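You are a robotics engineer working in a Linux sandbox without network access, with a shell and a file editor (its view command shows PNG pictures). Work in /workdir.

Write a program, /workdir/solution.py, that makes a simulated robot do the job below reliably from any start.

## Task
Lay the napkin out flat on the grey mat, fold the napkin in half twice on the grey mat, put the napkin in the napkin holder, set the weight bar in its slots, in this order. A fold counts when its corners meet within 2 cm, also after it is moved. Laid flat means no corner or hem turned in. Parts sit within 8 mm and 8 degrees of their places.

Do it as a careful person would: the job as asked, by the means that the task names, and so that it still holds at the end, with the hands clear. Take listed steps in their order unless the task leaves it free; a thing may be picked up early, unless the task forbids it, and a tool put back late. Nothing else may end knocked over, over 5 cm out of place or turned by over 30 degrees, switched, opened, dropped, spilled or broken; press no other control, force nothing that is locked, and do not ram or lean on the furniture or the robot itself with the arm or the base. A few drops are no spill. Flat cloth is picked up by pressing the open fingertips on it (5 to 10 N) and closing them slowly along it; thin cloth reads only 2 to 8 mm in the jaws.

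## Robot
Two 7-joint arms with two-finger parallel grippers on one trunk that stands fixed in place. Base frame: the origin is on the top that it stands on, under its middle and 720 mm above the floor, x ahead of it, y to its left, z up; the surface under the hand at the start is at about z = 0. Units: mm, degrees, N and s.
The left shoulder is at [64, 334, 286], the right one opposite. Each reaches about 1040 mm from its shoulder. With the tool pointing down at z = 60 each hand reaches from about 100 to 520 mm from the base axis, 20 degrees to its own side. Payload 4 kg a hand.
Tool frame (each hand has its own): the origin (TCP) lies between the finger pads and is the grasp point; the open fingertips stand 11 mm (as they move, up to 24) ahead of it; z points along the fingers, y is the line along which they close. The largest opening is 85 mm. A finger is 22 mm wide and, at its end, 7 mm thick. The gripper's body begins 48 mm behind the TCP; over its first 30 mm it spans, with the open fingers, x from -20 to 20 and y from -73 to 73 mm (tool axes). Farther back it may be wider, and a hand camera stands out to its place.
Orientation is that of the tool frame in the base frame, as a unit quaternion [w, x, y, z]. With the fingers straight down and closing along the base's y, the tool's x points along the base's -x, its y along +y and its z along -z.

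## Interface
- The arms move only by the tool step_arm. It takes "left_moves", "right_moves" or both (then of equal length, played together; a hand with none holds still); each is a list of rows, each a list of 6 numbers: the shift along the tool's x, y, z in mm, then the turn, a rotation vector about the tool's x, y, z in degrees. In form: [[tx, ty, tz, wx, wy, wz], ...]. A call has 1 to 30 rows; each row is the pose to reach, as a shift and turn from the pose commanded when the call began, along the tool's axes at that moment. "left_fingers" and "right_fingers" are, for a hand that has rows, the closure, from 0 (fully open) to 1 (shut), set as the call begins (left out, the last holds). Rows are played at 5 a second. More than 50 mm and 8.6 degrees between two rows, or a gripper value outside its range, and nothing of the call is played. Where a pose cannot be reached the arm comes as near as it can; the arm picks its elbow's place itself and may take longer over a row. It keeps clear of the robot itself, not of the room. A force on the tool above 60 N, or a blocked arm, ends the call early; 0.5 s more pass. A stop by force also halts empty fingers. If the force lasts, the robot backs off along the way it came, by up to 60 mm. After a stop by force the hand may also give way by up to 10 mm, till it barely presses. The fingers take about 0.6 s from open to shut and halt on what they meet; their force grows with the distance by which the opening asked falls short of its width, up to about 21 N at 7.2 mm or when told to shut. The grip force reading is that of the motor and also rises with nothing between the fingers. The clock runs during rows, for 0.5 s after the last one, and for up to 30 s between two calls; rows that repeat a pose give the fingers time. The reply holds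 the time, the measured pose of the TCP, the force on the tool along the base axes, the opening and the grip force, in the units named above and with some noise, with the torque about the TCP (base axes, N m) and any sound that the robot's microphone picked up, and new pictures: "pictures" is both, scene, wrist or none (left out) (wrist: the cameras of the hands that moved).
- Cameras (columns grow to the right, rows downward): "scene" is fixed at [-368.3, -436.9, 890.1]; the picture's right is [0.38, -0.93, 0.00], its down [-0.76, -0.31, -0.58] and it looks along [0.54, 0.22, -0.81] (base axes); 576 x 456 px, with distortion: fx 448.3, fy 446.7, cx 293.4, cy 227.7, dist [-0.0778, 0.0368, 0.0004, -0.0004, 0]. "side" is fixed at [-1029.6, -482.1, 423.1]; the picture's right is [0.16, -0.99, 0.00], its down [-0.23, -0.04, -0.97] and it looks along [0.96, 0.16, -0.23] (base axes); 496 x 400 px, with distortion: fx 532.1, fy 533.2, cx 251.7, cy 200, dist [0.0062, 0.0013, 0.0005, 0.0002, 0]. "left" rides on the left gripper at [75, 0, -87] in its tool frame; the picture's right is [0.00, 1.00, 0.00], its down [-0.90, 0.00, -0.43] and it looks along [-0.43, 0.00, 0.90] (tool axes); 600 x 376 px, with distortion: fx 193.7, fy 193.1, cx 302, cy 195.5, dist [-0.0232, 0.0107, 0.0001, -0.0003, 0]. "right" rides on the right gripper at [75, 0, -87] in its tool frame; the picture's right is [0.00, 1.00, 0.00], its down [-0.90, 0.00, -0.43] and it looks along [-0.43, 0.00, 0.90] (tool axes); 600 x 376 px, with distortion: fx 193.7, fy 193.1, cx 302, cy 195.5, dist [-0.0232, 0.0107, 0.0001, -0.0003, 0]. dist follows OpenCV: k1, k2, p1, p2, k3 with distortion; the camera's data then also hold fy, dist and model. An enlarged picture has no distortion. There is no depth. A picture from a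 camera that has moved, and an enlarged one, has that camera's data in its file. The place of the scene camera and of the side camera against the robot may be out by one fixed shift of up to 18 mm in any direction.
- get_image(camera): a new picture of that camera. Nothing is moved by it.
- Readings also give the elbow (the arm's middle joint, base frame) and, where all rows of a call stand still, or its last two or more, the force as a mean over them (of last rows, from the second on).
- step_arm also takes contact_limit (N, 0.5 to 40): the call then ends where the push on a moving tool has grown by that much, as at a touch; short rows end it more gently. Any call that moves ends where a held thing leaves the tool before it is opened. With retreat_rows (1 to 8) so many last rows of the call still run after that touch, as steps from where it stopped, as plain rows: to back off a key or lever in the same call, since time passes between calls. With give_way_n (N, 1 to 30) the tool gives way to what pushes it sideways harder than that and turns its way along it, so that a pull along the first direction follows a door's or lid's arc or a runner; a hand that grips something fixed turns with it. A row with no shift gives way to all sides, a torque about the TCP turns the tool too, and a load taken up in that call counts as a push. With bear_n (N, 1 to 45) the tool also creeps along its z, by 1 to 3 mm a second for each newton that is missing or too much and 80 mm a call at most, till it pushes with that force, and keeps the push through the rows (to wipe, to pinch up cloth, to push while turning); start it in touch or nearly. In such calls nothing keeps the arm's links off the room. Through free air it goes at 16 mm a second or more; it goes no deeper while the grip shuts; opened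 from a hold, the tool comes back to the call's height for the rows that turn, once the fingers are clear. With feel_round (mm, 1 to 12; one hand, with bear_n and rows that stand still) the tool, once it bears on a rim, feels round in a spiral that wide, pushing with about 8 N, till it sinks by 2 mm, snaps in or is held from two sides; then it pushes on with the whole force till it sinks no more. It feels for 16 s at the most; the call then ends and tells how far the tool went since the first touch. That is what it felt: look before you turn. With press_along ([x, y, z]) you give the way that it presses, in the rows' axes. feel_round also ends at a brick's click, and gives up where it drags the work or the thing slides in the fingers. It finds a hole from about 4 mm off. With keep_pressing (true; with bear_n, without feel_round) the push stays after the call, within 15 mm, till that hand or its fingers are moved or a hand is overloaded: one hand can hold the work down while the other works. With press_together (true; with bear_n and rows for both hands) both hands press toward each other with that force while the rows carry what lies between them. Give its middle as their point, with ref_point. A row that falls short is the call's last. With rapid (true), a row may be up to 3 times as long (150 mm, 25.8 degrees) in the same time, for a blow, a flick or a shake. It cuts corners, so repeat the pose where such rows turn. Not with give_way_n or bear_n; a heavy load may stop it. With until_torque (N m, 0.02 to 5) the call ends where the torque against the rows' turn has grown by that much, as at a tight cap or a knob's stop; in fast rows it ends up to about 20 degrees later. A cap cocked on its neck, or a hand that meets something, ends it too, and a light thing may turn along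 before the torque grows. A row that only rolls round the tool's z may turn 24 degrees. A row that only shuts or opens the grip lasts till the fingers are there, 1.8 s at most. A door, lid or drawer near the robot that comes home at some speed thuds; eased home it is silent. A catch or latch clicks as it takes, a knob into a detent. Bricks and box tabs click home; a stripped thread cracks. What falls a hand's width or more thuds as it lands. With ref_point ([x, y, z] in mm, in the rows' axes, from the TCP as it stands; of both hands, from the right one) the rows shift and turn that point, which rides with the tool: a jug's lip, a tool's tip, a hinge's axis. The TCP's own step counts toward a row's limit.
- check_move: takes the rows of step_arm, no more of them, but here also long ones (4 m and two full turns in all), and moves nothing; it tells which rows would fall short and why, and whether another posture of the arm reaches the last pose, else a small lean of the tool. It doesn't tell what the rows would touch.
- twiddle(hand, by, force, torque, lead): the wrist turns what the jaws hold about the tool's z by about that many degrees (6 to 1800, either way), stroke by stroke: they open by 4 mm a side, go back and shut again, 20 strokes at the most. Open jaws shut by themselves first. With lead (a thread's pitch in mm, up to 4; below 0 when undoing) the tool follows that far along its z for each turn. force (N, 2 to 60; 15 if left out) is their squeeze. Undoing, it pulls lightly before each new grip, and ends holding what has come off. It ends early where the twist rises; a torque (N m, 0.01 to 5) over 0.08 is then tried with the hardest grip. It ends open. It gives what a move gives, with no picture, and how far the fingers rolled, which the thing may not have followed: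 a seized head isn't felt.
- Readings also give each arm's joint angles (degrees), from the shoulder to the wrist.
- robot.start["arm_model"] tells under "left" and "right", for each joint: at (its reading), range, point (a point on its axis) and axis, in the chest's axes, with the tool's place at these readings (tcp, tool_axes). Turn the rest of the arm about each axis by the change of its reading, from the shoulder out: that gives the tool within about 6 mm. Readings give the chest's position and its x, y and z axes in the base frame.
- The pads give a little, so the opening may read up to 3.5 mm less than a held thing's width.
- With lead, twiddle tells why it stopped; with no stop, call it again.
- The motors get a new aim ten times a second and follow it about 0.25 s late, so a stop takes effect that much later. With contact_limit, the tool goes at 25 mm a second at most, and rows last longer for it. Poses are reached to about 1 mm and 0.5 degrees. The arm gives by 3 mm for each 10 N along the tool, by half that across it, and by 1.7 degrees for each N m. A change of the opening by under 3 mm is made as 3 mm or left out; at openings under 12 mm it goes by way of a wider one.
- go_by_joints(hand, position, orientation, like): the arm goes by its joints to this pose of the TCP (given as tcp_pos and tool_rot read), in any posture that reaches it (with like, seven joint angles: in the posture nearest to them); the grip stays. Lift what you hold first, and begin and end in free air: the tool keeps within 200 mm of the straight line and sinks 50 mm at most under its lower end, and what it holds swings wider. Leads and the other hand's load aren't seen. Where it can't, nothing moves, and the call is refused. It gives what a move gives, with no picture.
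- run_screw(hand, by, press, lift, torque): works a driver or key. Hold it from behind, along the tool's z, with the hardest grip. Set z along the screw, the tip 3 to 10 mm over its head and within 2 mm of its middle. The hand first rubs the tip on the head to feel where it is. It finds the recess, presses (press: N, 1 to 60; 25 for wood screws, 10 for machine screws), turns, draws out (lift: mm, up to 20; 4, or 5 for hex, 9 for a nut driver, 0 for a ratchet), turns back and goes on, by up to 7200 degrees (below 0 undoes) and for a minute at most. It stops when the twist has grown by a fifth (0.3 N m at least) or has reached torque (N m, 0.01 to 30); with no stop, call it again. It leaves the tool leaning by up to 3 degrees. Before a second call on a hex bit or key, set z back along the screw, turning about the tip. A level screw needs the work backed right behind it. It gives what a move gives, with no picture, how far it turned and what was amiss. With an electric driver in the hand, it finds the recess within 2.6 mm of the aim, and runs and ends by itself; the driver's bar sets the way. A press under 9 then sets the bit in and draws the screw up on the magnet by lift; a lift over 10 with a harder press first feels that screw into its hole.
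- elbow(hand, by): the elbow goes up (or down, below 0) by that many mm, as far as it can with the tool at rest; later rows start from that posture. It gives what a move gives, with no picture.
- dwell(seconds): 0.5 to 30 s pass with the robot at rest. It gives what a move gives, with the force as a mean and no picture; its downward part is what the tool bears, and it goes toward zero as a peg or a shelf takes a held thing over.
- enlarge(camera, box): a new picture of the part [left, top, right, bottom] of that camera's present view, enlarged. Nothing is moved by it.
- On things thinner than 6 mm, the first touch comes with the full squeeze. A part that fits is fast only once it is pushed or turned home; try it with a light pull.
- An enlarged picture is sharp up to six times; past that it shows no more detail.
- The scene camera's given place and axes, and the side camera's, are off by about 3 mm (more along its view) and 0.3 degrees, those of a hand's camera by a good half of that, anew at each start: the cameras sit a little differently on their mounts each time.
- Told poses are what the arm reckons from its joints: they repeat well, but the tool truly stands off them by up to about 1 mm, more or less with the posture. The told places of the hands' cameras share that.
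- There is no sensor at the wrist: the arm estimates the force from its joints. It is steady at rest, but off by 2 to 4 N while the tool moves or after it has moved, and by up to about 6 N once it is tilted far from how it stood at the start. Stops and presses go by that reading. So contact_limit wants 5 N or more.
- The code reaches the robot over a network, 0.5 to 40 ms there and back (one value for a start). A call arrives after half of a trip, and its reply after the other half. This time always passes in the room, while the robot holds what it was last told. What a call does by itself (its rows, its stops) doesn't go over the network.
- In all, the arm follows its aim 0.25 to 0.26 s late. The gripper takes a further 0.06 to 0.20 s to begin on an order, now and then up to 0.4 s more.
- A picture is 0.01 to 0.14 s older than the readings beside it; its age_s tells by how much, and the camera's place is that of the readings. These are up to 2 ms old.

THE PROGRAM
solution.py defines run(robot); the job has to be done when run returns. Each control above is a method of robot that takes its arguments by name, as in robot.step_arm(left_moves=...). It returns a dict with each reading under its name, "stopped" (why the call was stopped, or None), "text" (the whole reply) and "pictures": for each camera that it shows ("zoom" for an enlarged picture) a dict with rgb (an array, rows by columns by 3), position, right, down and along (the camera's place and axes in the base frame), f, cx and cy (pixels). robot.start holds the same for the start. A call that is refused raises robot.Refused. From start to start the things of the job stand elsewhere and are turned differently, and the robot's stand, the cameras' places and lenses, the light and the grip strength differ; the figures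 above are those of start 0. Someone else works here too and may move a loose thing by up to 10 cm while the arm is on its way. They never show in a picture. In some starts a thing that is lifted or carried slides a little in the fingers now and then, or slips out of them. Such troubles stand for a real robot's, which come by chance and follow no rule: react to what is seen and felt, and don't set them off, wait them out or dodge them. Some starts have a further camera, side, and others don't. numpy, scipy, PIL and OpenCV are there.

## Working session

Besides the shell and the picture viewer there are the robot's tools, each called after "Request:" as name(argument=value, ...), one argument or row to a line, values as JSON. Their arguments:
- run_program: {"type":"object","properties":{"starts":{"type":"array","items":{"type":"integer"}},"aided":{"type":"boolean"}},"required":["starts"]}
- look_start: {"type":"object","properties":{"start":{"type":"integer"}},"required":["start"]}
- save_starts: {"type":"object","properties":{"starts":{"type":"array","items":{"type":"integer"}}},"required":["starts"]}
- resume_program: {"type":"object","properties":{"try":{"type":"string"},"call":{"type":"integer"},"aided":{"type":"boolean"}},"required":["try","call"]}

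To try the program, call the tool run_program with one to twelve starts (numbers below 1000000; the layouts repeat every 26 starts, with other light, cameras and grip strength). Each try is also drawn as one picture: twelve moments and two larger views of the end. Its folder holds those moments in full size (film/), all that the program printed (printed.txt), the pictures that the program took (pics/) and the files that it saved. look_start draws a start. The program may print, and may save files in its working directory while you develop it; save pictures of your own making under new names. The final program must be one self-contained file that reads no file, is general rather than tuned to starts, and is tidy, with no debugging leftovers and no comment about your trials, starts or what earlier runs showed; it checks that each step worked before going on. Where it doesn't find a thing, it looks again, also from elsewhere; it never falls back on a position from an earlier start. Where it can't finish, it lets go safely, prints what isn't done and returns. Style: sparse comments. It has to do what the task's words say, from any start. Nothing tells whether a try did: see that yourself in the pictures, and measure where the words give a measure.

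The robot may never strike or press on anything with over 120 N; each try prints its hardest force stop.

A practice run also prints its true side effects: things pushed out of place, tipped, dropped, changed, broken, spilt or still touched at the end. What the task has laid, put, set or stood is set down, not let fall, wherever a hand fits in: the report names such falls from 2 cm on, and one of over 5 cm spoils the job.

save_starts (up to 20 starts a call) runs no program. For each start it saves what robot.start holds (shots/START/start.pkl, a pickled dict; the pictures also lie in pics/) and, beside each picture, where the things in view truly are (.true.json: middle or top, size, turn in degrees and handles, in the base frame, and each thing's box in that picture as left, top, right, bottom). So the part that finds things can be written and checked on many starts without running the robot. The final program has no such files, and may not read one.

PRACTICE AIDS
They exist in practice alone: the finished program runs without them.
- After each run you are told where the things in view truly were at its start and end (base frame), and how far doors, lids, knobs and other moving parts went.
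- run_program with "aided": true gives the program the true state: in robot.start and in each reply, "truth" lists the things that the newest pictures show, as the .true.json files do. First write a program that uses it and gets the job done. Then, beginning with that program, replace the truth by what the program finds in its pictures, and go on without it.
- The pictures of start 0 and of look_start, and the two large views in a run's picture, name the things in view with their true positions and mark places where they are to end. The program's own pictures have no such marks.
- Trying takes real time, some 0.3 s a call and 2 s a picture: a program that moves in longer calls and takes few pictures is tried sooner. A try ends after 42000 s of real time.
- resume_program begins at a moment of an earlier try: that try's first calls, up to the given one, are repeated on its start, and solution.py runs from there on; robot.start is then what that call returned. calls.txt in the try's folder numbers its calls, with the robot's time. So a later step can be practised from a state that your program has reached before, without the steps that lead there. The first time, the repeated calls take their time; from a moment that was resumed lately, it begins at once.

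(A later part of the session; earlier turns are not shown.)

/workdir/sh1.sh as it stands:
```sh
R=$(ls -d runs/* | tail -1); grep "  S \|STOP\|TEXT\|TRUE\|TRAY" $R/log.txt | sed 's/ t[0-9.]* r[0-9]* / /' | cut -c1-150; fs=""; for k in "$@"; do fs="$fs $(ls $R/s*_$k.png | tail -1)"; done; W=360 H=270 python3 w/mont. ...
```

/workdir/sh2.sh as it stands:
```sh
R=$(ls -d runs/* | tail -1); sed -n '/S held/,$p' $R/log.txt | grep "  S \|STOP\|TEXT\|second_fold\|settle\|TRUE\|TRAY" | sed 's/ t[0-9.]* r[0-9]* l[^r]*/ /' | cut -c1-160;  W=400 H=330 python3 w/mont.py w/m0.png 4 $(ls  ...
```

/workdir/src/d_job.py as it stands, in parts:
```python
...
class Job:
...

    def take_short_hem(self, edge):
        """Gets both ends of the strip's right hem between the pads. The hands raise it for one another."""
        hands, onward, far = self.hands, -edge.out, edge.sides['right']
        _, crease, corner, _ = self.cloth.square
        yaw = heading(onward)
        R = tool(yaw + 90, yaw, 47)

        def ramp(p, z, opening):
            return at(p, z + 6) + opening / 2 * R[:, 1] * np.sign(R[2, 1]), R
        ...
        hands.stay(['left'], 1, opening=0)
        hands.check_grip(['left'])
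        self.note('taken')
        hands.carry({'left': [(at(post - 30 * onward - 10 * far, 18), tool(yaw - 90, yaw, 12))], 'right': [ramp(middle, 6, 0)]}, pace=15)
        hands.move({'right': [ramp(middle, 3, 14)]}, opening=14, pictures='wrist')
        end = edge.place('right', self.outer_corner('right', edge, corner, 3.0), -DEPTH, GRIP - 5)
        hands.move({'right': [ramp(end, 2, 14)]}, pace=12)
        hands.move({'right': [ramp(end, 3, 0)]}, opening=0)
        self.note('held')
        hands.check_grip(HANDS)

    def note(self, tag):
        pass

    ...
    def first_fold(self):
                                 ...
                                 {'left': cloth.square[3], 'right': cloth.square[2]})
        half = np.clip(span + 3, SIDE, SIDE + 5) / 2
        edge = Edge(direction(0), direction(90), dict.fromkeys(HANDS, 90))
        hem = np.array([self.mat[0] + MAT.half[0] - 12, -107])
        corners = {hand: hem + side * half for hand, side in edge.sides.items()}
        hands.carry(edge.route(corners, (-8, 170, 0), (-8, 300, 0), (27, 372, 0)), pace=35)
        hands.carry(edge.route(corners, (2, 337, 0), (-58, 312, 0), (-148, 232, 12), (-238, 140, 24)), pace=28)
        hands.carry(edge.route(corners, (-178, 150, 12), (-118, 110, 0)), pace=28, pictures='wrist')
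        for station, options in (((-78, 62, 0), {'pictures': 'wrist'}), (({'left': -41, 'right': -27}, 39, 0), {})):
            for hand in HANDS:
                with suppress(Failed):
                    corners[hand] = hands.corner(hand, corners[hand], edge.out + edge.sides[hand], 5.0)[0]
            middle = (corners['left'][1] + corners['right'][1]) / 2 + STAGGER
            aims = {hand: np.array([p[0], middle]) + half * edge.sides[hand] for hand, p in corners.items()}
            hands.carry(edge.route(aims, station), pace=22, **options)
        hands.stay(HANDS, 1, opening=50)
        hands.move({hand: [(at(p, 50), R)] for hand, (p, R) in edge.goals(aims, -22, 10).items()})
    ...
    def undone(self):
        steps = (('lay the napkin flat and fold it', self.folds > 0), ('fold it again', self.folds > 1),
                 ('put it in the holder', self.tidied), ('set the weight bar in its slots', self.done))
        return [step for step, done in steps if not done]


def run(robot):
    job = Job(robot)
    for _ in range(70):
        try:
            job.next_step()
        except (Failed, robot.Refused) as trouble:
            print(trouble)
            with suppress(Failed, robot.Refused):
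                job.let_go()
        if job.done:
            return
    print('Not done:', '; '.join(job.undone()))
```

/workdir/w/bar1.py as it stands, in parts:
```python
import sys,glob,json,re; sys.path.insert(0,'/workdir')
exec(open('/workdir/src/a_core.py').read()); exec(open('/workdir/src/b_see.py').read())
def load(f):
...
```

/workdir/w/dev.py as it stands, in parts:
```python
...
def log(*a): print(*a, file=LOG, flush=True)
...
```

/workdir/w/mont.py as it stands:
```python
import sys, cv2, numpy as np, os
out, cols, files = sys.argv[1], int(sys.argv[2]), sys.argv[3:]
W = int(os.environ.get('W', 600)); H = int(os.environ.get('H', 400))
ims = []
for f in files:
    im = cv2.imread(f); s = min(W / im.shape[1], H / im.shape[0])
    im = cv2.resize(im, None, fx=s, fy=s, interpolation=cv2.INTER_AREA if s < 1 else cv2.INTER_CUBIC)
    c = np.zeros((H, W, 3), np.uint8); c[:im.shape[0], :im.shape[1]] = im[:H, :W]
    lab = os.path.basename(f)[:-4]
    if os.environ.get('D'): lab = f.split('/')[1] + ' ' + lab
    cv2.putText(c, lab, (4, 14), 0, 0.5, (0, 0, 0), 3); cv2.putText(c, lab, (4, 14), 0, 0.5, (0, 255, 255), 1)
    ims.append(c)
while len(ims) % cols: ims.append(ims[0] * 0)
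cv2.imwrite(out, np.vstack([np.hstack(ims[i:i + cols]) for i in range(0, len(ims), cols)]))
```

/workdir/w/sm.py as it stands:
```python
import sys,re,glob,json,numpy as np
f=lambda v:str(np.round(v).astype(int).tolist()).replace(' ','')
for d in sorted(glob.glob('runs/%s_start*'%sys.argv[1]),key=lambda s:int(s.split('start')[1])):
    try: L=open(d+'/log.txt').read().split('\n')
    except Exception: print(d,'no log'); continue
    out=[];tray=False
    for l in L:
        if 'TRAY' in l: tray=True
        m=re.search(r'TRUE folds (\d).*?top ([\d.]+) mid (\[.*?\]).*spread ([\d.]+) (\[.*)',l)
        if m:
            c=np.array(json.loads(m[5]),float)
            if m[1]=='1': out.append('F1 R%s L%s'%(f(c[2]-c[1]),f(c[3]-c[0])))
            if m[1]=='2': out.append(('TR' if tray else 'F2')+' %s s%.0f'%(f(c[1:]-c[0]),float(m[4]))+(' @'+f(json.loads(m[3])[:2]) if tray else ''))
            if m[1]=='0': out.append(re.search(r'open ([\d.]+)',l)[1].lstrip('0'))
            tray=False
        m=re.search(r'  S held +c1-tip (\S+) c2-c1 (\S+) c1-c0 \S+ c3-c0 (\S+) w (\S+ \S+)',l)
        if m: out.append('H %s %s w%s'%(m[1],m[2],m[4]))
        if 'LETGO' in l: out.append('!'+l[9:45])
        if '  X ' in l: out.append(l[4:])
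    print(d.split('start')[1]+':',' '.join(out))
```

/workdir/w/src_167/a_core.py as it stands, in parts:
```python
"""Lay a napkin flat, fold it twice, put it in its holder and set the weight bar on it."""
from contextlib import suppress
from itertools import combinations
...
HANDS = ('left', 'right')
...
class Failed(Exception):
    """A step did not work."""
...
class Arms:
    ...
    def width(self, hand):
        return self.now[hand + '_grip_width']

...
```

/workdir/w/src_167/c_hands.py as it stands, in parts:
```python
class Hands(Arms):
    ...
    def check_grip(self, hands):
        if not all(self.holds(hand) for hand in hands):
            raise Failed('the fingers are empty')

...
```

View /workdir/w/m0.png

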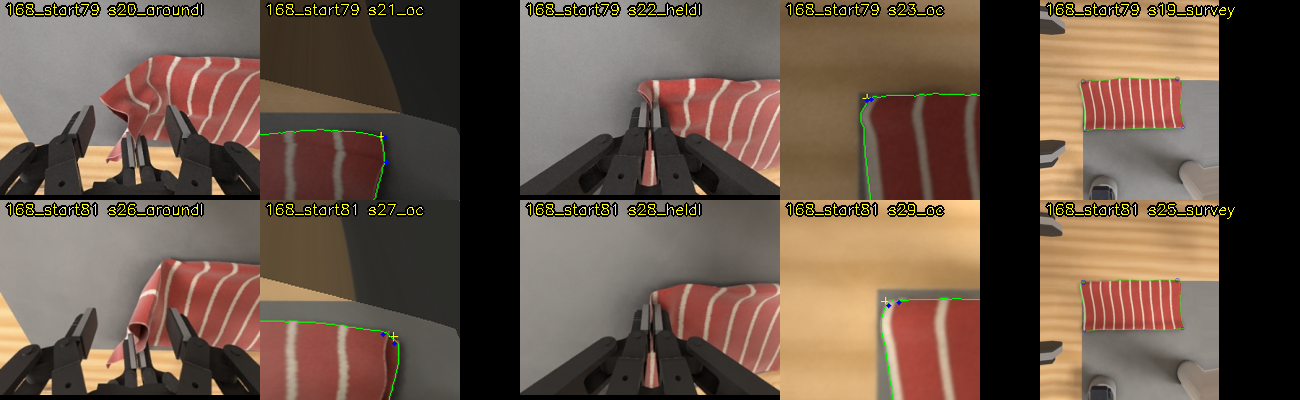

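```bash
cd /workdir && cat > w/cr.py <<'E'
import glob,re,json,sys,numpy as np
for d in sorted(sum((glob.glob('runs/%s_start*'%r) for r in sys.argv[1:]),[])):
    L=open(d+'/log.txt').read().split('\n')
    for i,l in enumerate(L):
        if l.startswith('pinch_fold'):
            def g(l): c=np.array(json.loads(re.search(r'\| (\[\[.*\]\])',l)[1])); return c
            e=[x for x in L[i-3:i] if 'EDGE' in x][-1]; j=[k for k in range(i,i+30) if L[k].startswith('take_short')][0]
            p=[x for x in L[i:j] if x.startswith('pinch:')][0]; h=[x for x in L[j:j+40] if 'S held' in x]
            c0,c1,c2=g(l),g(p),g(L[j]); ex=float(re.search(r'\[ *([\d.]+) +(-[\d.]+) *\]$',e)[1])
            print(d[5:],'R',(c0[2]-c0[1])[:2],'c1-edge %.0f'%(c0[1][0]-ex),'pinch',(c1[2]-c1[1])[0],'moved',(c1[1]-c0[1])[0],re.search(r'l(\[.*?\]) F\S* w([\d.]+)',p).groups(),'n',sum(x.startswith('settle') for x in L[i:j]),'lift',(c2[2]-c2[1])[0], h and re.search(r'c2-c1 (\S+)',h[0])[1])
E
python3 w/cr.py 162 167 168
```

```text
162_start52 R [5 4] c1-edge 180 pinch 2 moved -9 ('[236,-264,1]', '2.0') n 0 lift 2 [-5,-3,5]
162_start53 R [7 6] c1-edge 179 pinch 2 moved -8 ('[236,-260,1]', '1.7') n 0 lift 3 [-1,0,1]
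162_start54 R [44 -8] c1-edge 127 pinch 37 moved -9 ('[235,-260,2]', '1.6') n 0 lift 34 [17,-6,31]
162_start55 R [14  9] c1-edge 172 pinch 9 moved -8 ('[236,-263,0]', '1.9') n 0 lift 5 [-1,0,1]
162_start56 R [5 7] c1-edge 179 pinch 1 moved -8 ('[252,-257,1]', '1.6') n 0 lift 2 [9,5,-3]
162_start57 R [8 6] c1-edge 178 pinch 6 moved -10 ('[236,-260,1]', '1.9') n 0 lift 4 [-3,-3,4]
162_start58 R [8 5] c1-edge 178 pinch 3 moved -7 ('[260,-261,1]', '2.0') n 0 lift 3 [-1,-1,1]
162_start59 R [10  6] c1-edge 175 pinch 5 moved -6 ('[239,-262,1]', '1.9') n 0 lift 5 [0,1,1]
162_start60 R [6 3] c1-edge 178 pinch 1 moved -6 ('[233,-261,1]', '1.9') n 0 lift 1 [-2,-3,5]
162_start61 R [9 5] c1-edge 175 pinch 4 moved -7 ('[241,-262,1]', '1.6') n 0 lift 4 [-1,-1,2]
162_start62 R [10  7] c1-edge 175 pinch 6 moved -7 ('[263,-261,1]', '2.0') n 0 lift 6 [1,-1,2]
162_start63 R [8 5] c1-edge 177 pinch 4 moved -7 ('[240,-256,1]', '2.0') n 0 lift 4 [0,0,0]
167_start64 R [8 6] c1-edge 179 pinch 5 moved -9 ('[235,-260,1]', '2.0') n 0 lift 5 [-1,-1,1]
167_start65 R [10  7] c1-edge 176 pinch 7 moved -9 ('[238,-257,1]', '1.6') n 0 lift 7 [-1,-3,4]
167_start66 R [7 4] c1-edge 178 pinch 4 moved -8 ('[257,-261,1]', '1.9') n 0 lift 5 [-1,-2,2]
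167_start67 R [12  5] c1-edge 174 pinch 6 moved -7 ('[242,-262,1]', '2.1') n 0 lift 5 [-1,-3,3]
167_start68 R [7 5] c1-edge 176 pinch 5 moved -9 ('[232,-265,1]', '2.1') n 0 lift 4 [0,-1,2]
167_start69 R [6 5] c1-edge 180 pinch 3 moved -9 ('[255,-259,1]', '2.0') n 0 lift 4 [-1,-1,2]
167_start70 R [7 5] c1-edge 176 pinch 5 moved -8 ('[238,-257,2]', '1.6') n 0 lift 5 [-1,-1,2]
167_start71 R [6 3] c1-edge 179 pinch 3 moved -9 ('[233,-261,2]', '2.0') n 0 lift 4 [-1,-2,2]
167_start72 R [9 9] c1-edge 179 pinch 6 moved -9 ('[234,-259,1]', '1.7') n 0 lift 6 [16,11,17]
167_start73 R [9 6] c1-edge 177 pinch 5 moved -8 ('[242,-263,1]', '1.7') n 0 lift 6 [1,0,1]
167_start74 R [9 7] c1-edge 174 pinch 8 moved -9 ('[263,-265,1]', '2.0') n 0 lift 6 [-2,-2,3]
167_start75 R [9 8] c1-edge 178 pinch 4 moved -8 ('[242,-261,1]', '2.1') n 0 lift 3 [-2,1,0]
168_start76 R [10  5] c1-edge 175 pinch 6 moved -8 ('[243,-263,1]', '2.0') n 0 lift 5 [-1,-1,2]
168_start77 R [9 6] c1-edge 176 pinch 7 moved -9 ('[240,-257,1]', '1.6') n 0 lift 7 [1,0,1]
168_start78 R [7 7] c1-edge 177 pinch 5 moved -9 ('[237,-258,1]', '1.6') n 0 lift 6 [0,0,1]
168_start79 R [14 12] c1-edge 169 pinch -14 moved -10 ('[242,-260,1]', '1.9') n 0 lift -17 [-20,-4,3]
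168_start80 R [8 5] c1-edge 178 pinch 6 moved -10 ('[244,-259,1]', '1.7') n 0 lift 6 [-1,-2,3]
168_start81 R [10 11] c1-edge 177 pinch 7 moved -9 ('[237,-257,1]', '2.2') n 0 lift 7 [2,3,-2]
168_start82 R [6 2] c1-edge 179 pinch 4 moved -9 ('[238,-259,1]', '2.1') n 0 lift 4 [-2,-3,3]
168_start83 R [10  9] c1-edge 175 pinch 7 moved -9 ('[236,-262,1]', '2.0') n 0 lift 6 [-1,-1,2]
168_start84 R [7 7] c1-edge 176 pinch 3 moved -7 ('[243,-262,1]', '2.0') n 0 lift 2 [-4,0,1]
168_start85 R [12  8] c1-edge 175 pinch 8 moved -8 ('[241,-261,1]', '2.0') n 0 lift 6 [0,0,0]
168_start86 R [11  5] c1-edge 173 pinch 6 moved -7 ('[233,-262,1]', '2.1') n 0 lift 5 [-2,-3,3]
168_start87 R [6 5] c1-edge 179 pinch 3 moved -8 ('[231,-260,1]', '2.0') n 0 lift 3 [-1,0,1]
```

```bash
cd /workdir && grep "  S \|take_short\|second_f" runs/167_start72/log.txt | tail -21 | sed 's/ r[0-9]* l/ l/; s/  */ /g; s/F\[[^]]*\] //g; s/take_short_//; s/ t[0-9.]* / /' | cut -c1-170; grep -h "S held" runs/16[278]_start*/log.txt | grep -o "w [0-9.]* [0-9.]*" | sort | uniq -c | tr '\n' ';'; D=1 W=260 H=200 python3 w/mont.py w/m0.png 5 $(ls runs/167_start72/s*_oc.png runs/167_start72/s*_around*.png runs/167_start72/s*_held*.png)
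```

```text
:2 l[229,-257,12] w1.7 r[290,-268,19] w24.4 | [[408,64,1],[386,-310,3],[395,-302,1],[406,70,2]] 0.49 27.0
:1 l[229,-257,12] w1.7 r[290,-276,9] w2.0 | [[408,64,1],[385,-310,4],[393,-302,1],[406,70,2]] 0.49 26.0
:1 l[229,-257,12] w39.7 r[290,-277,9] w2.0 | [[408,64,1],[385,-310,4],[393,-302,1],[406,70,2]] 0.5 25.0
:14 l[222,-206,125] w63.5 r[290,-277,9] w2.0 | [[408,64,1],[385,-310,4],[393,-302,1],[406,70,2]] 0.5 25.0
:8 l[222,-206,125] w63.5 r[290,-241,59] w2.0 | [[408,64,1],[374,-286,52],[391,-269,48],[406,70,2]] 0.44 97.0
:4 l[240,-244,72] w63.5 r[290,-241,59] w2.0 | [[408,64,1],[373,-287,52],[391,-270,47],[406,70,2]] 0.44 97.0
 S around c1-tip [83,-46,-7] c2-c1 [18,18,-5] c1-c0 [-35,-351,51] c3-c0 [-2,6,1] w 63.5 2.0 c0 [408,64,1]
:1 l[240,-245,73] w2.0 r[290,-241,59] w2.0 | [[408,64,1],[373,-287,52],[391,-269,47],[406,70,2]] 0.44 98.0
:8 l[229,-272,16] w2.0 r[288,-274,14] w2.0 | [[407,61,1],[377,-311,7],[385,-304,7],[406,66,2]] 0.49 42.0
:1 l[229,-267,15] w2.0 r[288,-271,12] w11.3 | [[407,61,1],[377,-311,5],[385,-304,2],[406,66,2]] 0.49 40.0
 S corner seen [ 379.9 -308.5] true [[377,-311,5],[385,-304,2]]
:7 l[230,-277,20] w2.0 r[373,-276,16] w13.9 | [[400,58,1],[352,-312,5],[370,-299,27],[397,61,3]] 0.47 46.0
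:1 l[232,-276,18] w2.0 r[368,-277,9] w1.7 | [[400,58,1],[349,-309,11],[365,-298,28],[397,61,3]] 0.47 44.0
 S held c1-tip [-19,-32,2] c2-c1 [16,11,17] c1-c0 [-51,-367,10] c3-c0 [-3,3,2] w 2.0 1.7 c0 [400,58,1]
second_fold:10 l[229,-137,153] w2.0 r[366,-135,153] w1.7 | [[400,57,1],[234,-161,32],[362,-135,181],[397,61,3]] 0.32 181.0
second_fold:2 l[229,-99,152] w2.0 r[365,-97,152] w1.7 | [[400,57,1],[220,-135,36],[362,-94,180],[397,61,3]] 0.3 180.0
 S corner seen [394.6 65.6] true [[400,57,1],[397,61,3]]
second_fold:11 l[238,20,25] w2.0 r[374,23,11] w1.7 | [[400,58,1],[228,-93,30],[370,38,35],[397,61,3]] 0.27 52.0
second_fold:1 l[238,21,25] w56.3 r[374,24,17] w23.5 | [[400,58,1],[227,-96,26],[373,39,37],[397,61,3]] 0.26 47.0
second_fold:9 l[238,21,25] w56.3 r[374,74,81] w23.5 | [[400,58,1],[227,-96,26],[383,55,7],[397,61,3]] 0.26 47.0
second_fold:7 l[238,20,25] w56.3 r[470,-201,169] w23.5 | [[400,58,1],[227,-96,26],[383,55,7],[397,61,3]] 0.26 47.0
     11 w 1.9 1.9;      1 w 2.0 1.7;     17 w 2.0 2.0;      6 w 2.1 2.1;      1 w 2.2 2.5;
```

View /workdir/w/m0.png

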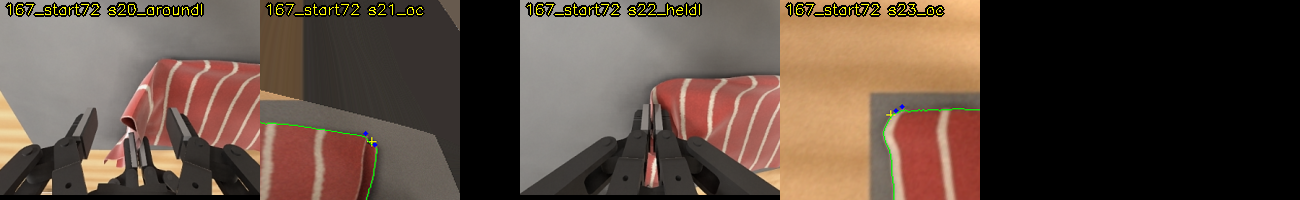

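```bash
cd /workdir && python3 - <<'E'
def sub(f, a, b):
    s=open(f).read(); assert s.count(a)==1, (f,a,s.count(a)); open(f,'w').write(s.replace(a,b))
D='src/d_job.py'
sub(D,"'right': -27}","'right': -28}")
sub(D,'''        self.note('held')
        hands.check_grip(HANDS)
''','''        self.note('held')
        hands.check_grip(HANDS)
        if hands.width('right') < hands.width('left') - 0.25:
            raise Failed('the right hand holds only one layer')
''')
sub(D,'''            print(trouble)
''','''            troubles[str(trouble)] += 1
''')
sub(D,'''    job = Job(robot)
''','''    job, troubles = Job(robot), Counter()
''')
sub(D,'''        if job.done:
            return
    print('Not done:', '; '.join(job.undone()))
''','''        if job.done:
            return
        if max(troubles.values(), default=0) > 12:
            break
    print('Not done:', '; '.join(job.undone()))
    print('Troubles:', '; '.join(troubles))
''')
sub('src/a_core.py',"from contextlib","from collections import Counter\nfrom contextlib")
E
sh mk.sh dev
```

```text
1373 solution.py
```

Request:
run_program(
  starts=[83,88,89,90,91,92,93,94,95,96,97,98],
  aided=true,
)

```text
start 83: the program ran to its end; ended at 404 s after 201 calls; force stops 0; side effects: none; picture: runs/181_start83/film.png
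truly, at the start (base frame, mm): napkin middle [235.0, -65.0, 12.0], its own corners [[85.0, 71.0, 14.0], [97.0, -201.0, 1.0], [256.0, -192.0, 2.0], [367.0, 108.0, 3.0]], 56% lying open; grey mat top [182.0, -130.0, 0.0], turned -90.0 degrees; napkin holder top [100.0, -530.0, 4.0], turned -90.0 degrees; weight bar middle [296.0, -474.0, 17.0], turned -77.0 degrees; napkin holder middle [100.0, -530.0, 21.0], turned -90.0 degrees
truly, at the end (base frame, mm): napkin middle [99.0, -532.0, 8.0], its own corners [[194.0, -621.0, 5.0], [179.0, -616.0, 10.0], [189.0, -619.0, 10.0], [195.0, -628.0, 5.0]], 26% lying open; grey mat top [182.0, -130.0, 0.0], turned -90.0 degrees; napkin holder top [99.0, -530.0, 4.0], turned -90.0 degrees; weight bar middle [99.0, -533.0, 35.0], turned -90.0 degrees; napkin holder middle [99.0, -530.0, 21.0], turned -90.0 degrees

start 88: the program ran to its end; ended at 363 s after 177 calls; force stops 0; side effects: none; picture: runs/181_start88/film.png
truly, at the start (base frame, mm): napkin middle [213.0, -107.0, 10.0], its own corners [[58.0, 20.0, 1.0], [100.0, -248.0, 1.0], [217.0, -226.0, 25.0], [264.0, 46.0, 2.0]], 54% lying open; grey mat top [182.0, -180.0, 0.0], turned -90.0 degrees; napkin holder top [100.0, -580.0, 4.0], turned -90.0 degrees; weight bar middle [275.0, -670.0, 17.0], turned 80.0 degrees; napkin holder middle [100.0, -580.0, 21.0], turned -90.0 degrees
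truly, at the end (base frame, mm): napkin middle [95.0, -589.0, 8.0], its own corners [[188.0, -675.0, 5.0], [177.0, -675.0, 10.0], [185.0, -678.0, 11.0], [188.0, -684.0, 5.0]], 25% lying open; grey mat top [182.0, -180.0, 0.0], turned -90.0 degrees; napkin holder top [100.0, -580.0, 4.0], turned -90.0 degrees; weight bar middle [100.0, -581.0, 35.0], turned 90.0 degrees; napkin holder middle [100.0, -580.0, 21.0], turned -90.0 degrees

start 89: the program ran to its end; ended at 415 s after 214 calls; force stops 0; side effects: none; picture: runs/181_start89/film.png
truly, at the start (base frame, mm): napkin middle [199.0, -152.0, 10.0], its own corners [[139.0, 38.0, 1.0], [30.0, -213.0, 1.0], [144.0, -271.0, 18.0], [402.0, -52.0, 21.0]], 54% lying open; grey mat top [182.0, -180.0, 0.0], turned -90.0 degrees; napkin holder top [100.0, -580.0, 4.0], turned -90.0 degrees; weight bar middle [298.0, -572.0, 17.0], turned -77.0 degrees; napkin holder middle [100.0, -580.0, 21.0], turned -90.0 degrees
truly, at the end (base frame, mm): napkin middle [97.0, -583.0, 9.0], its own corners [[186.0, -677.0, 5.0], [175.0, -672.0, 10.0], [186.0, -673.0, 9.0], [188.0, -680.0, 5.0]], 25% lying open; grey mat top [182.0, -180.0, 0.0], turned -90.0 degrees; napkin holder top [100.0, -580.0, 4.0], turned -90.0 degrees; weight bar middle [101.0, -580.0, 35.0], turned -90.0 degrees; napkin holder middle [100.0, -580.0, 21.0], turned -90.0 degrees

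start 90: the program ran to its end; ended at 714 s after 355 calls; force stops 0; side effects: none; picture: runs/181_start90/film.png
truly, at the start (base frame, mm): napkin middle [193.0, -150.0, 11.0], its own corners [[129.0, 37.0, 1.0], [25.0, -216.0, 1.0], [153.0, -303.0, 2.0], [294.0, -48.0, 3.0]], 53% lying open; grey mat top [182.0, -180.0, 0.0], turned -90.0 degrees; napkin holder top [100.0, -580.0, 4.0], turned -90.0 degrees; weight bar middle [278.0, -510.0, 17.0], turned 93.0 degrees; napkin holder middle [100.0, -580.0, 21.0], turned -90.0 degrees
truly, at the end (base frame, mm): napkin middle [107.0, -584.0, 8.0], its own corners [[200.0, -679.0, 7.0], [181.0, -673.0, 15.0], [187.0, -675.0, 16.0], [190.0, -678.0, 13.0]], 26% lying open; grey mat top [182.0, -180.0, 0.0], turned -90.0 degrees; napkin holder top [100.0, -580.0, 4.0], turned -90.0 degrees; weight bar middle [100.0, -582.0, 35.0], turned 90.0 degrees; napkin holder middle [100.0, -580.0, 21.0], turned -90.0 degrees

start 91: the program ran to its end; ended at 1236 s after 558 calls; force stops 0; side effects: none; picture: runs/181_start91/film.png
truly, at the start (base frame, mm): napkin middle [233.0, -118.0, 10.0], its own corners [[52.0, -37.0, 1.0], [171.0, -284.0, 1.0], [328.0, -260.0, 4.0], [222.0, 45.0, 1.0]], 53% lying open; grey mat top [182.0, -180.0, 0.0], turned -90.0 degrees; napkin holder top [100.0, -580.0, 4.0], turned -90.0 degrees; weight bar middle [298.0, -532.0, 17.0], turned -82.0 degrees; napkin holder middle [100.0, -580.0, 21.0], turned -90.0 degrees
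truly, at the end (base frame, mm): napkin middle [91.0, -583.0, 9.0], its own corners [[183.0, -676.0, 5.0], [161.0, -678.0, 17.0], [185.0, -665.0, 5.0], [165.0, -634.0, 5.0]], 26% lying open; grey mat top [182.0, -180.0, 0.0], turned -90.0 degrees; napkin holder top [100.0, -580.0, 4.0], turned -90.0 degrees; weight bar middle [99.0, -580.0, 35.0], turned -90.0 degrees; napkin holder middle [100.0, -580.0, 21.0], turned -90.0 degrees

start 92: the program ran to its end; ended at 389 s after 194 calls; force stops 0; side effects: none; picture: runs/181_start92/film.png
truly, at the start (base frame, mm): napkin middle [218.0, -121.0, 11.0], its own corners [[155.0, 64.0, 1.0], [55.0, -190.0, 1.0], [170.0, -231.0, 19.0], [315.0, -20.0, 4.0]], 52% lying open; grey mat top [182.0, -180.0, 0.0], turned -90.0 degrees; napkin holder top [100.0, -580.0, 4.0], turned -90.0 degrees; weight bar middle [280.0, -570.0, 17.0], turned -98.0 degrees; napkin holder middle [100.0, -580.0, 21.0], turned -90.0 degrees
truly, at the end (base frame, mm): napkin middle [101.0, -576.0, 8.0], its own corners [[194.0, -670.0, 5.0], [183.0, -659.0, 9.0], [188.0, -664.0, 9.0], [194.0, -672.0, 6.0]], 26% lying open; grey mat top [182.0, -180.0, 0.0], turned -90.0 degrees; napkin holder top [100.0, -580.0, 4.0], turned -90.0 degrees; weight bar middle [101.0, -579.0, 35.0], turned -90.0 degrees; napkin holder middle [100.0, -580.0, 21.0], turned -90.0 degrees

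start 93: the program ran to its end; ended at 390 s after 193 calls; force stops 0; side effects: none; picture: runs/181_start93/film.png
truly, at the start (base frame, mm): napkin middle [253.0, -35.0, 11.0], its own corners [[91.0, 86.0, 1.0], [154.0, -182.0, 1.0], [311.0, -185.0, 3.0], [283.0, 127.0, 2.0]], 54% lying open; grey mat top [182.0, -180.0, 0.0], turned -90.0 degrees; napkin holder top [100.0, -580.0, 4.0], turned -90.0 degrees; weight bar middle [294.0, -616.0, 17.0], turned -77.0 degrees; napkin holder middle [100.0, -580.0, 21.0], turned -90.0 degrees
truly, at the end (base frame, mm): napkin middle [113.0, -587.0, 9.0], its own corners [[201.0, -668.0, 5.0], [208.0, -670.0, 11.0], [215.0, -671.0, 10.0], [204.0, -678.0, 5.0]], 26% lying open; grey mat top [182.0, -180.0, 0.0], turned -90.0 degrees; napkin holder top [100.0, -580.0, 4.0], turned -90.0 degrees; weight bar middle [100.0, -582.0, 35.0], turned -90.0 degrees; napkin holder middle [100.0, -580.0, 21.0], turned -90.0 degrees

start 94: the program ran to its end; ended at 1042 s after 474 calls; force stops 0; side effects: none; picture: runs/181_start94/film.png
truly, at the start (base frame, mm): napkin middle [270.0, -94.0, 10.0], its own corners [[187.0, 85.0, 1.0], [112.0, -180.0, 1.0], [231.0, -221.0, 9.0], [381.0, 42.0, 1.0]], 54% lying open; grey mat top [182.0, -180.0, 0.0], turned -90.0 degrees; napkin holder top [100.0, -580.0, 4.0], turned -90.0 degrees; weight bar middle [282.0, -525.0, 17.0], turned 96.0 degrees; napkin holder middle [100.0, -580.0, 21.0], turned -90.0 degrees
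truly, at the end (base frame, mm): napkin middle [100.0, -578.0, 8.0], its own corners [[191.0, -672.0, 5.0], [180.0, -659.0, 20.0], [188.0, -660.0, 22.0], [180.0, -654.0, 6.0]], 26% lying open; grey mat top [182.0, -180.0, 0.0], turned -90.0 degrees; napkin holder top [100.0, -580.0, 4.0], turned -90.0 degrees; weight bar middle [99.0, -581.0, 35.0], turned 90.0 degrees; napkin holder middle [100.0, -580.0, 21.0], turned -90.0 degrees

start 95: the program ran to its end; ended at 918 s after 391 calls; force stops 0; side effects: none; picture: runs/181_start95/film.png
truly, at the start (base frame, mm): napkin middle [255.0, -62.0, 9.0], its own corners [[172.0, 120.0, 8.0], [97.0, -141.0, 1.0], [232.0, -210.0, 8.0], [345.0, 53.0, 9.0]], 54% lying open; grey mat top [182.0, -180.0, 0.0], turned -90.0 degrees; napkin holder top [100.0, -580.0, 4.0], turned -90.0 degrees; weight bar middle [300.0, -514.0, 17.0], turned -86.0 degrees
truly, at the end (base frame, mm): napkin middle [103.0, -579.0, 8.0], its own corners [[196.0, -669.0, 5.0], [185.0, -666.0, 10.0], [194.0, -668.0, 9.0], [197.0, -675.0, 5.0]], 25% lying open; grey mat top [182.0, -180.0, 0.0], turned -90.0 degrees; napkin holder top [100.0, -580.0, 4.0], turned -90.0 degrees; weight bar middle [192.0, -584.0, 35.0], turned -89.0 degrees; napkin holder middle [100.0, -580.0, 21.0], turned -90.0 degrees
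Not done: set the weight bar in its slots
Troubles: the fingers are empty; the weight bar is not in the fingers; the weight bar was not found

start 96: the program ran to its end; ended at 384 s after 198 calls; force stops 0; side effects: none; picture: runs/181_start96/film.png
truly, at the start (base frame, mm): napkin middle [263.0, -122.0, 10.0], its own corners [[116.0, 21.0, 1.0], [142.0, -254.0, 1.0], [280.0, -261.0, 6.0], [336.0, 53.0, 28.0]], 55% lying open; grey mat top [182.0, -180.0, 0.0], turned -90.0 degrees; napkin holder top [100.0, -580.0, 4.0], turned -90.0 degrees; weight bar middle [272.0, -606.0, 17.0], turned -97.0 degrees; napkin holder middle [100.0, -580.0, 21.0], turned -90.0 degrees
truly, at the end (base frame, mm): napkin middle [97.0, -588.0, 8.0], its own corners [[189.0, -674.0, 5.0], [179.0, -672.0, 11.0], [187.0, -678.0, 12.0], [190.0, -686.0, 5.0]], 26% lying open; grey mat top [182.0, -180.0, 0.0], turned -90.0 degrees; napkin holder top [100.0, -580.0, 4.0], turned -90.0 degrees; weight bar middle [99.0, -581.0, 35.0], turned -90.0 degrees; napkin holder middle [100.0, -580.0, 21.0], turned -90.0 degrees

start 97: the program ran to its end; ended at 2790 s after 1131 calls; force stops 0; side effects: none; picture: runs/181_start97/film.png
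truly, at the start (base frame, mm): napkin middle [184.0, -84.0, 11.0], its own corners [[92.0, 95.0, 5.0], [24.0, -170.0, 1.0], [146.0, -222.0, 12.0], [303.0, 55.0, 9.0]], 53% lying open; grey mat top [182.0, -180.0, 0.0], turned -90.0 degrees; napkin holder top [100.0, -580.0, 4.0], turned -90.0 degrees; weight bar middle [279.0, -460.0, 17.0], turned 82.0 degrees; napkin holder middle [100.0, -580.0, 21.0], turned -90.0 degrees
truly, at the end (base frame, mm): napkin middle [585.0, 5.0, 15.0], its own corners [[394.0, -27.0, 1.0], [682.0, -69.0, 1.0], [493.0, 100.0, 11.0], [505.0, 26.0, 1.0]], 32% lying open; grey mat top [182.0, -180.0, 0.0], turned -90.0 degrees; napkin holder top [100.0, -580.0, 4.0], turned -90.0 degrees; weight bar middle [601.0, -570.0, 17.0], turned -90.0 degrees
Not done: lay the napkin flat and fold it; fold it again; put it in the holder; set the weight bar in its slots
Troubles: the fingers are empty; an arm could not reach its place

start 98: the program ran to its end; ended at 356 s after 169 calls; force stops 0; side effects: none; picture: runs/181_start98/film.png
truly, at the start (base frame, mm): napkin middle [206.0, -129.0, 11.0], its own corners [[112.0, 58.0, 1.0], [46.0, -214.0, 1.0], [200.0, -282.0, 4.0], [368.0, 8.0, 4.0]], 58% lying open; grey mat top [182.0, -180.0, 0.0], turned -90.0 degrees; napkin holder top [100.0, -580.0, 4.0], turned -90.0 degrees; weight bar middle [277.0, -476.0, 17.0], turned -90.0 degrees
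truly, at the end (base frame, mm): napkin middle [96.0, -580.0, 8.0], its own corners [[188.0, -673.0, 5.0], [177.0, -661.0, 11.0], [185.0, -665.0, 11.0], [188.0, -675.0, 5.0]], 26% lying open; grey mat top [182.0, -180.0, 0.0], turned -90.0 degrees; napkin holder top [100.0, -580.0, 4.0], turned -90.0 degrees; weight bar middle [99.0, -580.0, 35.0], turned -90.0 degrees; napkin holder middle [100.0, -580.0, 21.0], turned -90.0 degrees
```

```bash
cd /workdir && r=$(ls runs | tail -1 | cut -d_ -f1); python3 w/sm.py $r | sed 's/ near/ n/g; s/ far/ f/g; s/ draw/ d/g; s/the fingers are empty/empty/g; s/the weight bar is not in the fingers/nobar/g; s/BAR False \S* \S* \S* hold \S*/b/g; s/H \[[^]]*\]/H/' | cut -c1-330; D=1 W=215 H=215 python3 w/mont.py w/m0.png 6 $(for d in runs/${r}_start*; do ls $d/s*_tray.png | tail -1; done)
```

```text
83: .56 .56 d .77 n 1.0 .98 .97 F1 R[10,6,-3] L[4,6,0] H [-2,-2,3] w2.0 2.0 F2 [[-4,0,4],[-1,4,4],[6,4,0]] s12 drift 3.5/-0.9 TR [[-27,2,5],[-8,2,7],[0,-7,0]] s29 @[98,-532] TR [[-27,1,5],[-8,2,7],[0,-7,0]] s29 @[98,-532] TR [[-27,1,5],[-8,2,7],[0,-7,0]] s29 @[98,-532] TR [[-17,5,6],[-6,3,6],[0,-7,0]] s22 @[99,-532] TR [[-16,5,5
88: .54 .54 d .73 n .99 .97 .98 F1 R[7,6,0] L[6,4,-1] H [-2,-1,2] w2.0 2.0 F2 [[6,-3,5],[4,3,4],[7,0,0]] s8 drift 4.0/0.6 TR [[-29,-5,5],[-6,-4,7],[-1,-8,0]] s30 @[92,-589] TR [[-13,-1,6],[-4,-3,6],[0,-8,0]] s16 @[95,-589] TR [[-11,0,5],[-3,-3,6],[0,-9,0]] s15 @[95,-589] b BAR True [100.0,-581.0,35.0] 90.0 0 hold [2.3,3.1]
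89: .54 !the weight bar is not where it was e .54 .54 d .83 n 1.0 .97 .98 F1 R[7,8,-1] L[3,4,0] H [23,16,22] w1.9 1.6 !the right hand holds only one layer F1 R[12,6,-3] L[3,4,0] H [18,-18,16] [2,1,0] w1.9 2.4 F2 [[-3,1,4],[1,3,3],[4,2,0]] s8 drift 1.1/-1.7 TR [[-19,5,5],[-2,3,5],[1,-4,0]] s22 @[96,-583] TR [[-11,5,5],[0,4,4],[2,
90: .53 .53 d .79 n 1.0 .99 .99 !the corners of the first fold do not .52 f .77 n .77 f weak l weak l .8 n weak l weak l weak l .98 f .92 n 1.0 .97 .98 F1 R[6,5,-1] L[-5,-9,1] H [-2,1,0] w2.0 2.0 F2 [[-3,-11,15],[-3,-9,15],[-5,-3,1]] s19 drift 3.8/1.1 TR [[-33,1,8],[-20,5,14],[-12,1,8]] s34 @[104,-584] TR [[-20,5,7],[-13,5,8],[-
91: .53 .53 d .79 n 1.0 .98 .98 F1 R[10,6,-3] L[6,2,-1] H [18,14,21] w1.6 1.6 F2 [[-182,-216,0],[6,-7,9],[6,3,0]] s289 f .46 n .61 f .6 n .74 f .76 n .7 f .8 n .89 f .94 n .93 f .85 n .91 f .86 n .97 .98 .98 f .94 n .99 .97 .97 f .92 n .97 .95 .96 F1 R[-9,-7,3] L[-47,-16,5] H [31,-17,5] [4,-1,18] w2.0 2.0 F2 [[13,-18,13],[10,2,0
92: .52 !empty .52 .52 d .71 n 1.0 .98 .98 F1 R[7,6,-1] L[1,3,0] H [0,0,1] w1.9 1.9 F2 [[-4,-1,5],[-3,1,3],[2,3,0]] s9 drift 6.0/5.8 TR [[-23,8,5],[-6,6,6],[0,-2,0]] s26 @[99,-576] TR [[-11,11,4],[-6,6,4],[0,-2,1]] s17 @[101,-576] !the weight bar is not where it was e b BAR True [101.0,-579.0,35.0] -90.0 0 hold [0.7,-2.9]
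93: .54 .54 d .83 n 1.0 .99 .98 F1 R[8,3,-1] L[8,2,-3] H [-1,-2,3] w2.0 2.0 F2 [[9,-2,4],[9,11,2],[10,0,1]] s14 drift 3.5/1.1 TR [[-30,-10,3],[3,-4,6],[2,-10,0]] s34 @[105,-586] TR [[-3,-7,5],[13,-3,5],[2,-10,0]] s16 @[111,-587] TR [[6,-2,6],[14,-3,5],[3,-10,0]] s15 @[113,-587] !empty b BAR True [100.0,-582.0,35.0] -90.0 0 hold 
94: .54 !nobar .54 .54 d .8 n 1.0 .98 .98 !the corners of the first fold do not .52 f .48 n !an arm was stopped: stopped in row 1 .48 f .45 n .39 f .46 n .51 f .72 n .65 f .78 n .88 f .83 n .99 f .92 n 1.0 .97 .97 F1 R[11,2,-2] L[-22,-5,1] H [0,-2,3] w2.0 2.0 F2 [[-8,-12,14],[-12,2,14],[-24,-10,1]] s26 drift 6.2/3.2 TR [[-25,6,1
95: .54 !empty .54 !nobar .54 !empty .54 .54 d .8 n 1.0 .98 .99 F1 R[9,6,-2] L[5,4,0] H [0,-1,2] w1.9 1.9 F2 [[2,-2,5],[4,5,4],[6,3,0]] s8 drift 5.4/3.4 TR [[-22,2,5],[-2,1,5],[1,-6,0]] s25 @[102,-579] TR [[-11,3,5],[-2,1,4],[1,-6,0]] s16 @[103,-579] !empty !nobar !empty !the weight bar was not found !the weight bar was not foun
96: .55 .55 d .78 n 1.0 .97 .98 F1 R[7,3,-1] L[10,1,-4] H [-2,-5,5] w2.1 2.1 F2 [[7,-6,4],[8,5,4],[12,1,0]] s12 drift 4.7/1.7 TR [[-31,-9,3],[-3,-5,6],[0,-13,-1]] s32 @[93,-588] TR [[-16,-4,5],[-2,-5,5],[0,-13,-1]] s19 @[96,-588] TR [[-13,-2,5],[-2,-5,5],[0,-13,-1]] s18 @[96,-588] TR [[-12,0,5],[-2,-5,5],[0,-13,-1]] s19 @[97,-58
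97: .53 .53 d .76 n 1.0 .98 .98 F1 R[9,4,-2] L[6,6,-1] H [-2,-1,2] w2.0 2.0 F2 [[-6,10,2],[0,11,2],[7,2,0]] s15 f .28 n .36 f .5 n .52 d .46 f .49 n .47 f !empty .28 f weak l .64 n .86 f .92 n .94 f .94 n .9 f .94 n .89 f .92 n .84 f .86 n .9 f .89 n .87 f .9 n .88 f .89 n .86 f .89 n .84 f .89 n .89 f .88 n .89 f .87 n .9 f .89
98: .58 .58 d .78 n 1.0 .95 .96 F1 R[6,2,-1] L[2,5,0] H [0,-1,2] w2.0 2.0 F2 [[-5,5,6],[-1,10,4],[3,4,0]] s11 drift 7.6/4.7 TR [[-23,10,5],[-3,9,7],[0,-2,0]] s26 @[95,-580] TR [[-11,12,6],[-3,8,6],[0,-2,0]] s19 @[96,-580] b BAR True [99.0,-580.0,35.0] -90.0 0 hold [1.1,-0.9]ls: cannot access 'runs/181_start97/s*_tray.png': No such file or directory
```

View /workdir/w/m0.png

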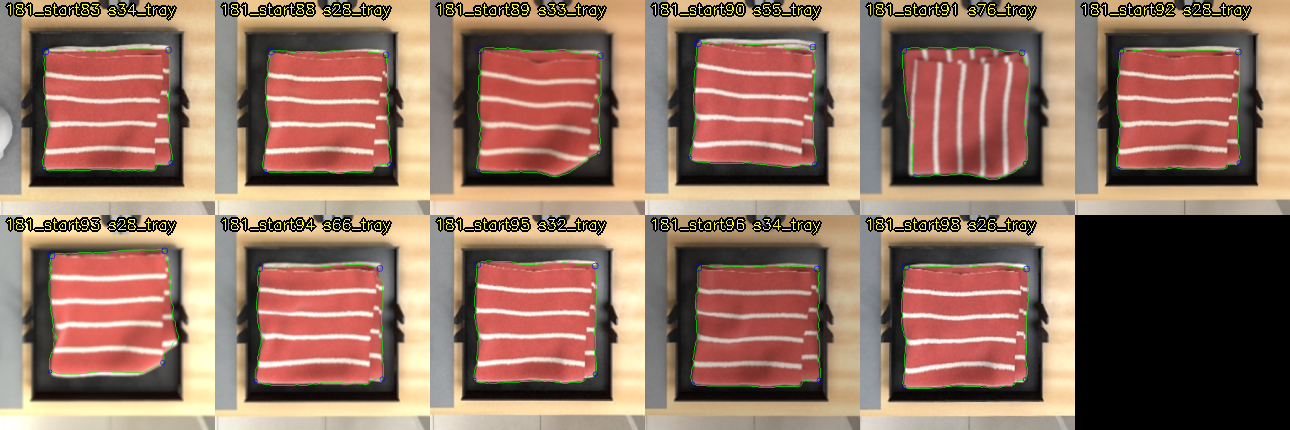

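```bash
cd /workdir; grep -B1 -m1 "TRUE folds 2" runs/181_start97/log.txt | head -1 | cut -c1-260; for n in 90 94; do grep -B12 -m1 LETGO.*corners runs/181_start$n/log.txt | grep "first_fold\|  U \|CORNER\|hover" | sed 's/ r[0-9]* l/ l/; s/  */ /g; s/F\[[^]]*\] //g; s/ t[0-9.]* / /' | cut -c1-170; done; for n in 89 91; do echo $n; grep "  S \|take_short" runs/181_start$n/log.txt | sed -n 3,16p | sed 's/ r[0-9]* l/ l/; s/  */ /g; s/F\[[^]]*\] //g; s/take_short_//; s/ t[0-9.]* / /; s/| \[\[[^]]*\],/| /; s/,\[[^]]*\]\] .*//' | cut -c1-170; done
```

```text
   SEEN area 0.229 no dep -10.4 corners [[234, 74], [212, -82], [404, -110], [410, 68]] len [158.0, 194.0, 179.0, 176.0] sides [158.0, 206.0, 193.0, 187.0] square [[228, 76], [206, -81], [409, -115], [416, 78]]
 CORNER [404. 82.] ([404.4, 80.2], 178, -92)
 CORNER [ 409. -294.] ([405.2, -295.6], 85, -179)
first_fold:3 l[363,80,39] w2.0 r[377,-284,40] w1.6 | [[404,81,4],[403,-295,11],[377,-288,39],[364,83,38]] 0.48 54.0
first_fold:1 l[363,81,39] w50.3 r[377,-284,40] w50.3 | [[404,81,1],[405,-296,7],[418,-283,1],[398,89,4]] 0.52 16.0
first_fold:1 l[382,78,50] w50.3 r[383,-281,50] w50.3 | [[404,81,1],[405,-296,7],[418,-283,1],[398,89,4]] 0.52 16.0
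first_fold:1 l[382,77,51] w0.0 r[383,-281,50] w0.0 | [[404,81,1],[405,-296,7],[418,-283,1],[398,89,4]] 0.52 16.0
hover:2 l[390,85,110] w85.0 r[391,-231,110] w84.6 | [[404,81,1],[405,-296,6],[417,-283,1],[399,90,3]] 0.52 16.0
 U f0 l est-guess [3, 13] err [8, 3] stripe 38.27543923412965
 U f0 r est-guess [11, 15] err [-1, 2] stripe 31.397281336645918
 CORNER [426. 74.] ([423.8, 74.1], -180, -90)
 CORNER [ 425. -298.] ([422.6, -297.2], 85, -179)
first_fold:3 l[382,75,39] w2.0 r[394,-287,40] w1.6 | [[420,77,11],[422,-296,8],[395,-291,39],[382,81,38]] 0.48 52.0
first_fold:1 l[382,76,39] w50.4 r[395,-287,39] w50.4 | [[424,78,1],[423,-296,6],[436,-281,1],[419,89,2]] 0.52 16.0
first_fold:1 l[402,72,50] w50.4 r[401,-283,50] w50.1 | [[424,78,1],[423,-296,6],[436,-281,1],[419,89,2]] 0.52 16.0
first_fold:1 l[402,72,50] w0.0 r[401,-284,50] w0.0 | [[424,78,1],[423,-296,6],[436,-281,1],[419,89,2]] 0.52 16.0
hover:2 l[409,80,110] w84.8 r[407,-232,110] w85.2 | [[424,78,1],[423,-296,6],[435,-282,1],[420,89,1]] 0.52 16.0
 U f0 l est-guess [4, 14] err [8, -1] stripe 39.13791322443831
 U f0 r est-guess [11, 15] err [-1, 0] stripe 33.09106066465102
89
 P hem second_fold left -2.84 -3.00 8.2 1.6
:5 l[235,-257,43] w1.6 r[306,-355,59] w64.3 | [387,-310,1],[391,-305,1]
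:3 l[235,-257,43] w1.6 r[263,-307,32] w64.3 | [387,-310,1],[391,-305,1]
:3 l[235,-256,43] w1.6 r[263,-263,32] w64.3 | [383,-311,2],[389,-305,1]
:2 l[232,-259,28] w1.6 r[290,-261,24] w44.5 | [381,-310,2],[389,-304,1]
:2 l[229,-258,13] w1.6 r[290,-269,18] w24.3 | [380,-309,2],[389,-304,1]
:1 l[229,-258,13] w1.6 r[288,-277,9] w1.6 | [375,-310,4],[390,-304,1]
:1 l[229,-258,13] w39.7 r[289,-277,9] w1.6 | [375,-310,3],[390,-304,1]
:14 l[222,-206,125] w63.7 r[289,-277,9] w1.6 | [375,-310,3],[390,-304,1]
:8 l[222,-206,125] w63.7 r[291,-241,60] w1.6 | [345,-298,1],[374,-295,36]
:4 l[240,-245,73] w63.7 r[290,-241,60] w1.6 | [344,-298,1],[371,-295,33]
 S around c1-tip [54,-57,-59] c2-c1 [27,3,32] c1-c0 [-59,-366,0] c3-c0 [3,4,0] w 63.7 1.6 c0 [403,68,1]
:1 l[240,-245,73] w1.9 r[290,-241,60] w1.6 | [344,-298,1],[371,-295,33]
:8 l[229,-275,17] w1.9 r[290,-277,14] w1.6 | [370,-308,7],[382,-305,1]
91
 P hem second_fold left -2.84 -3.00 7.8 1.6
:5 l[236,-256,43] w1.6 r[307,-355,59] w64.4 | [389,-308,2],[395,-305,1]
:3 l[237,-256,44] w1.6 r[264,-306,34] w64.4 | [389,-308,2],[395,-305,1]
:3 l[237,-256,44] w1.6 r[266,-261,32] w64.4 | [387,-309,2],[394,-306,1]
:2 l[235,-257,28] w1.6 r[292,-260,24] w44.5 | [385,-307,2],[393,-304,1]
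:2 l[230,-257,12] w1.6 r[292,-268,17] w24.4 | [384,-307,2],[392,-304,1]
:1 l[230,-257,12] w1.6 r[292,-275,9] w1.6 | [384,-307,2],[393,-305,1]
:1 l[230,-257,12] w39.6 r[292,-275,9] w1.6 | [384,-307,2],[393,-305,1]
:14 l[224,-205,125] w64.7 r[292,-275,9] w1.6 | [384,-307,2],[393,-305,1]
:8 l[224,-205,125] w64.7 r[292,-240,60] w1.6 | [355,-299,1],[388,-283,38]
:4 l[243,-244,73] w64.7 r[292,-240,59] w1.6 | [355,-299,1],[388,-283,38]
 S around c1-tip [63,-59,-58] c2-c1 [33,15,37] c1-c0 [-49,-369,-1] c3-c0 [5,2,-1] w 64.7 1.6 c0 [404,70,2]
:1 l[243,-244,73] w1.6 r[292,-240,59] w1.6 | [355,-299,1],[388,-283,38]
:8 l[230,-274,16] w1.6 r[293,-276,13] w1.6 | [379,-306,2],[385,-306,1]
```

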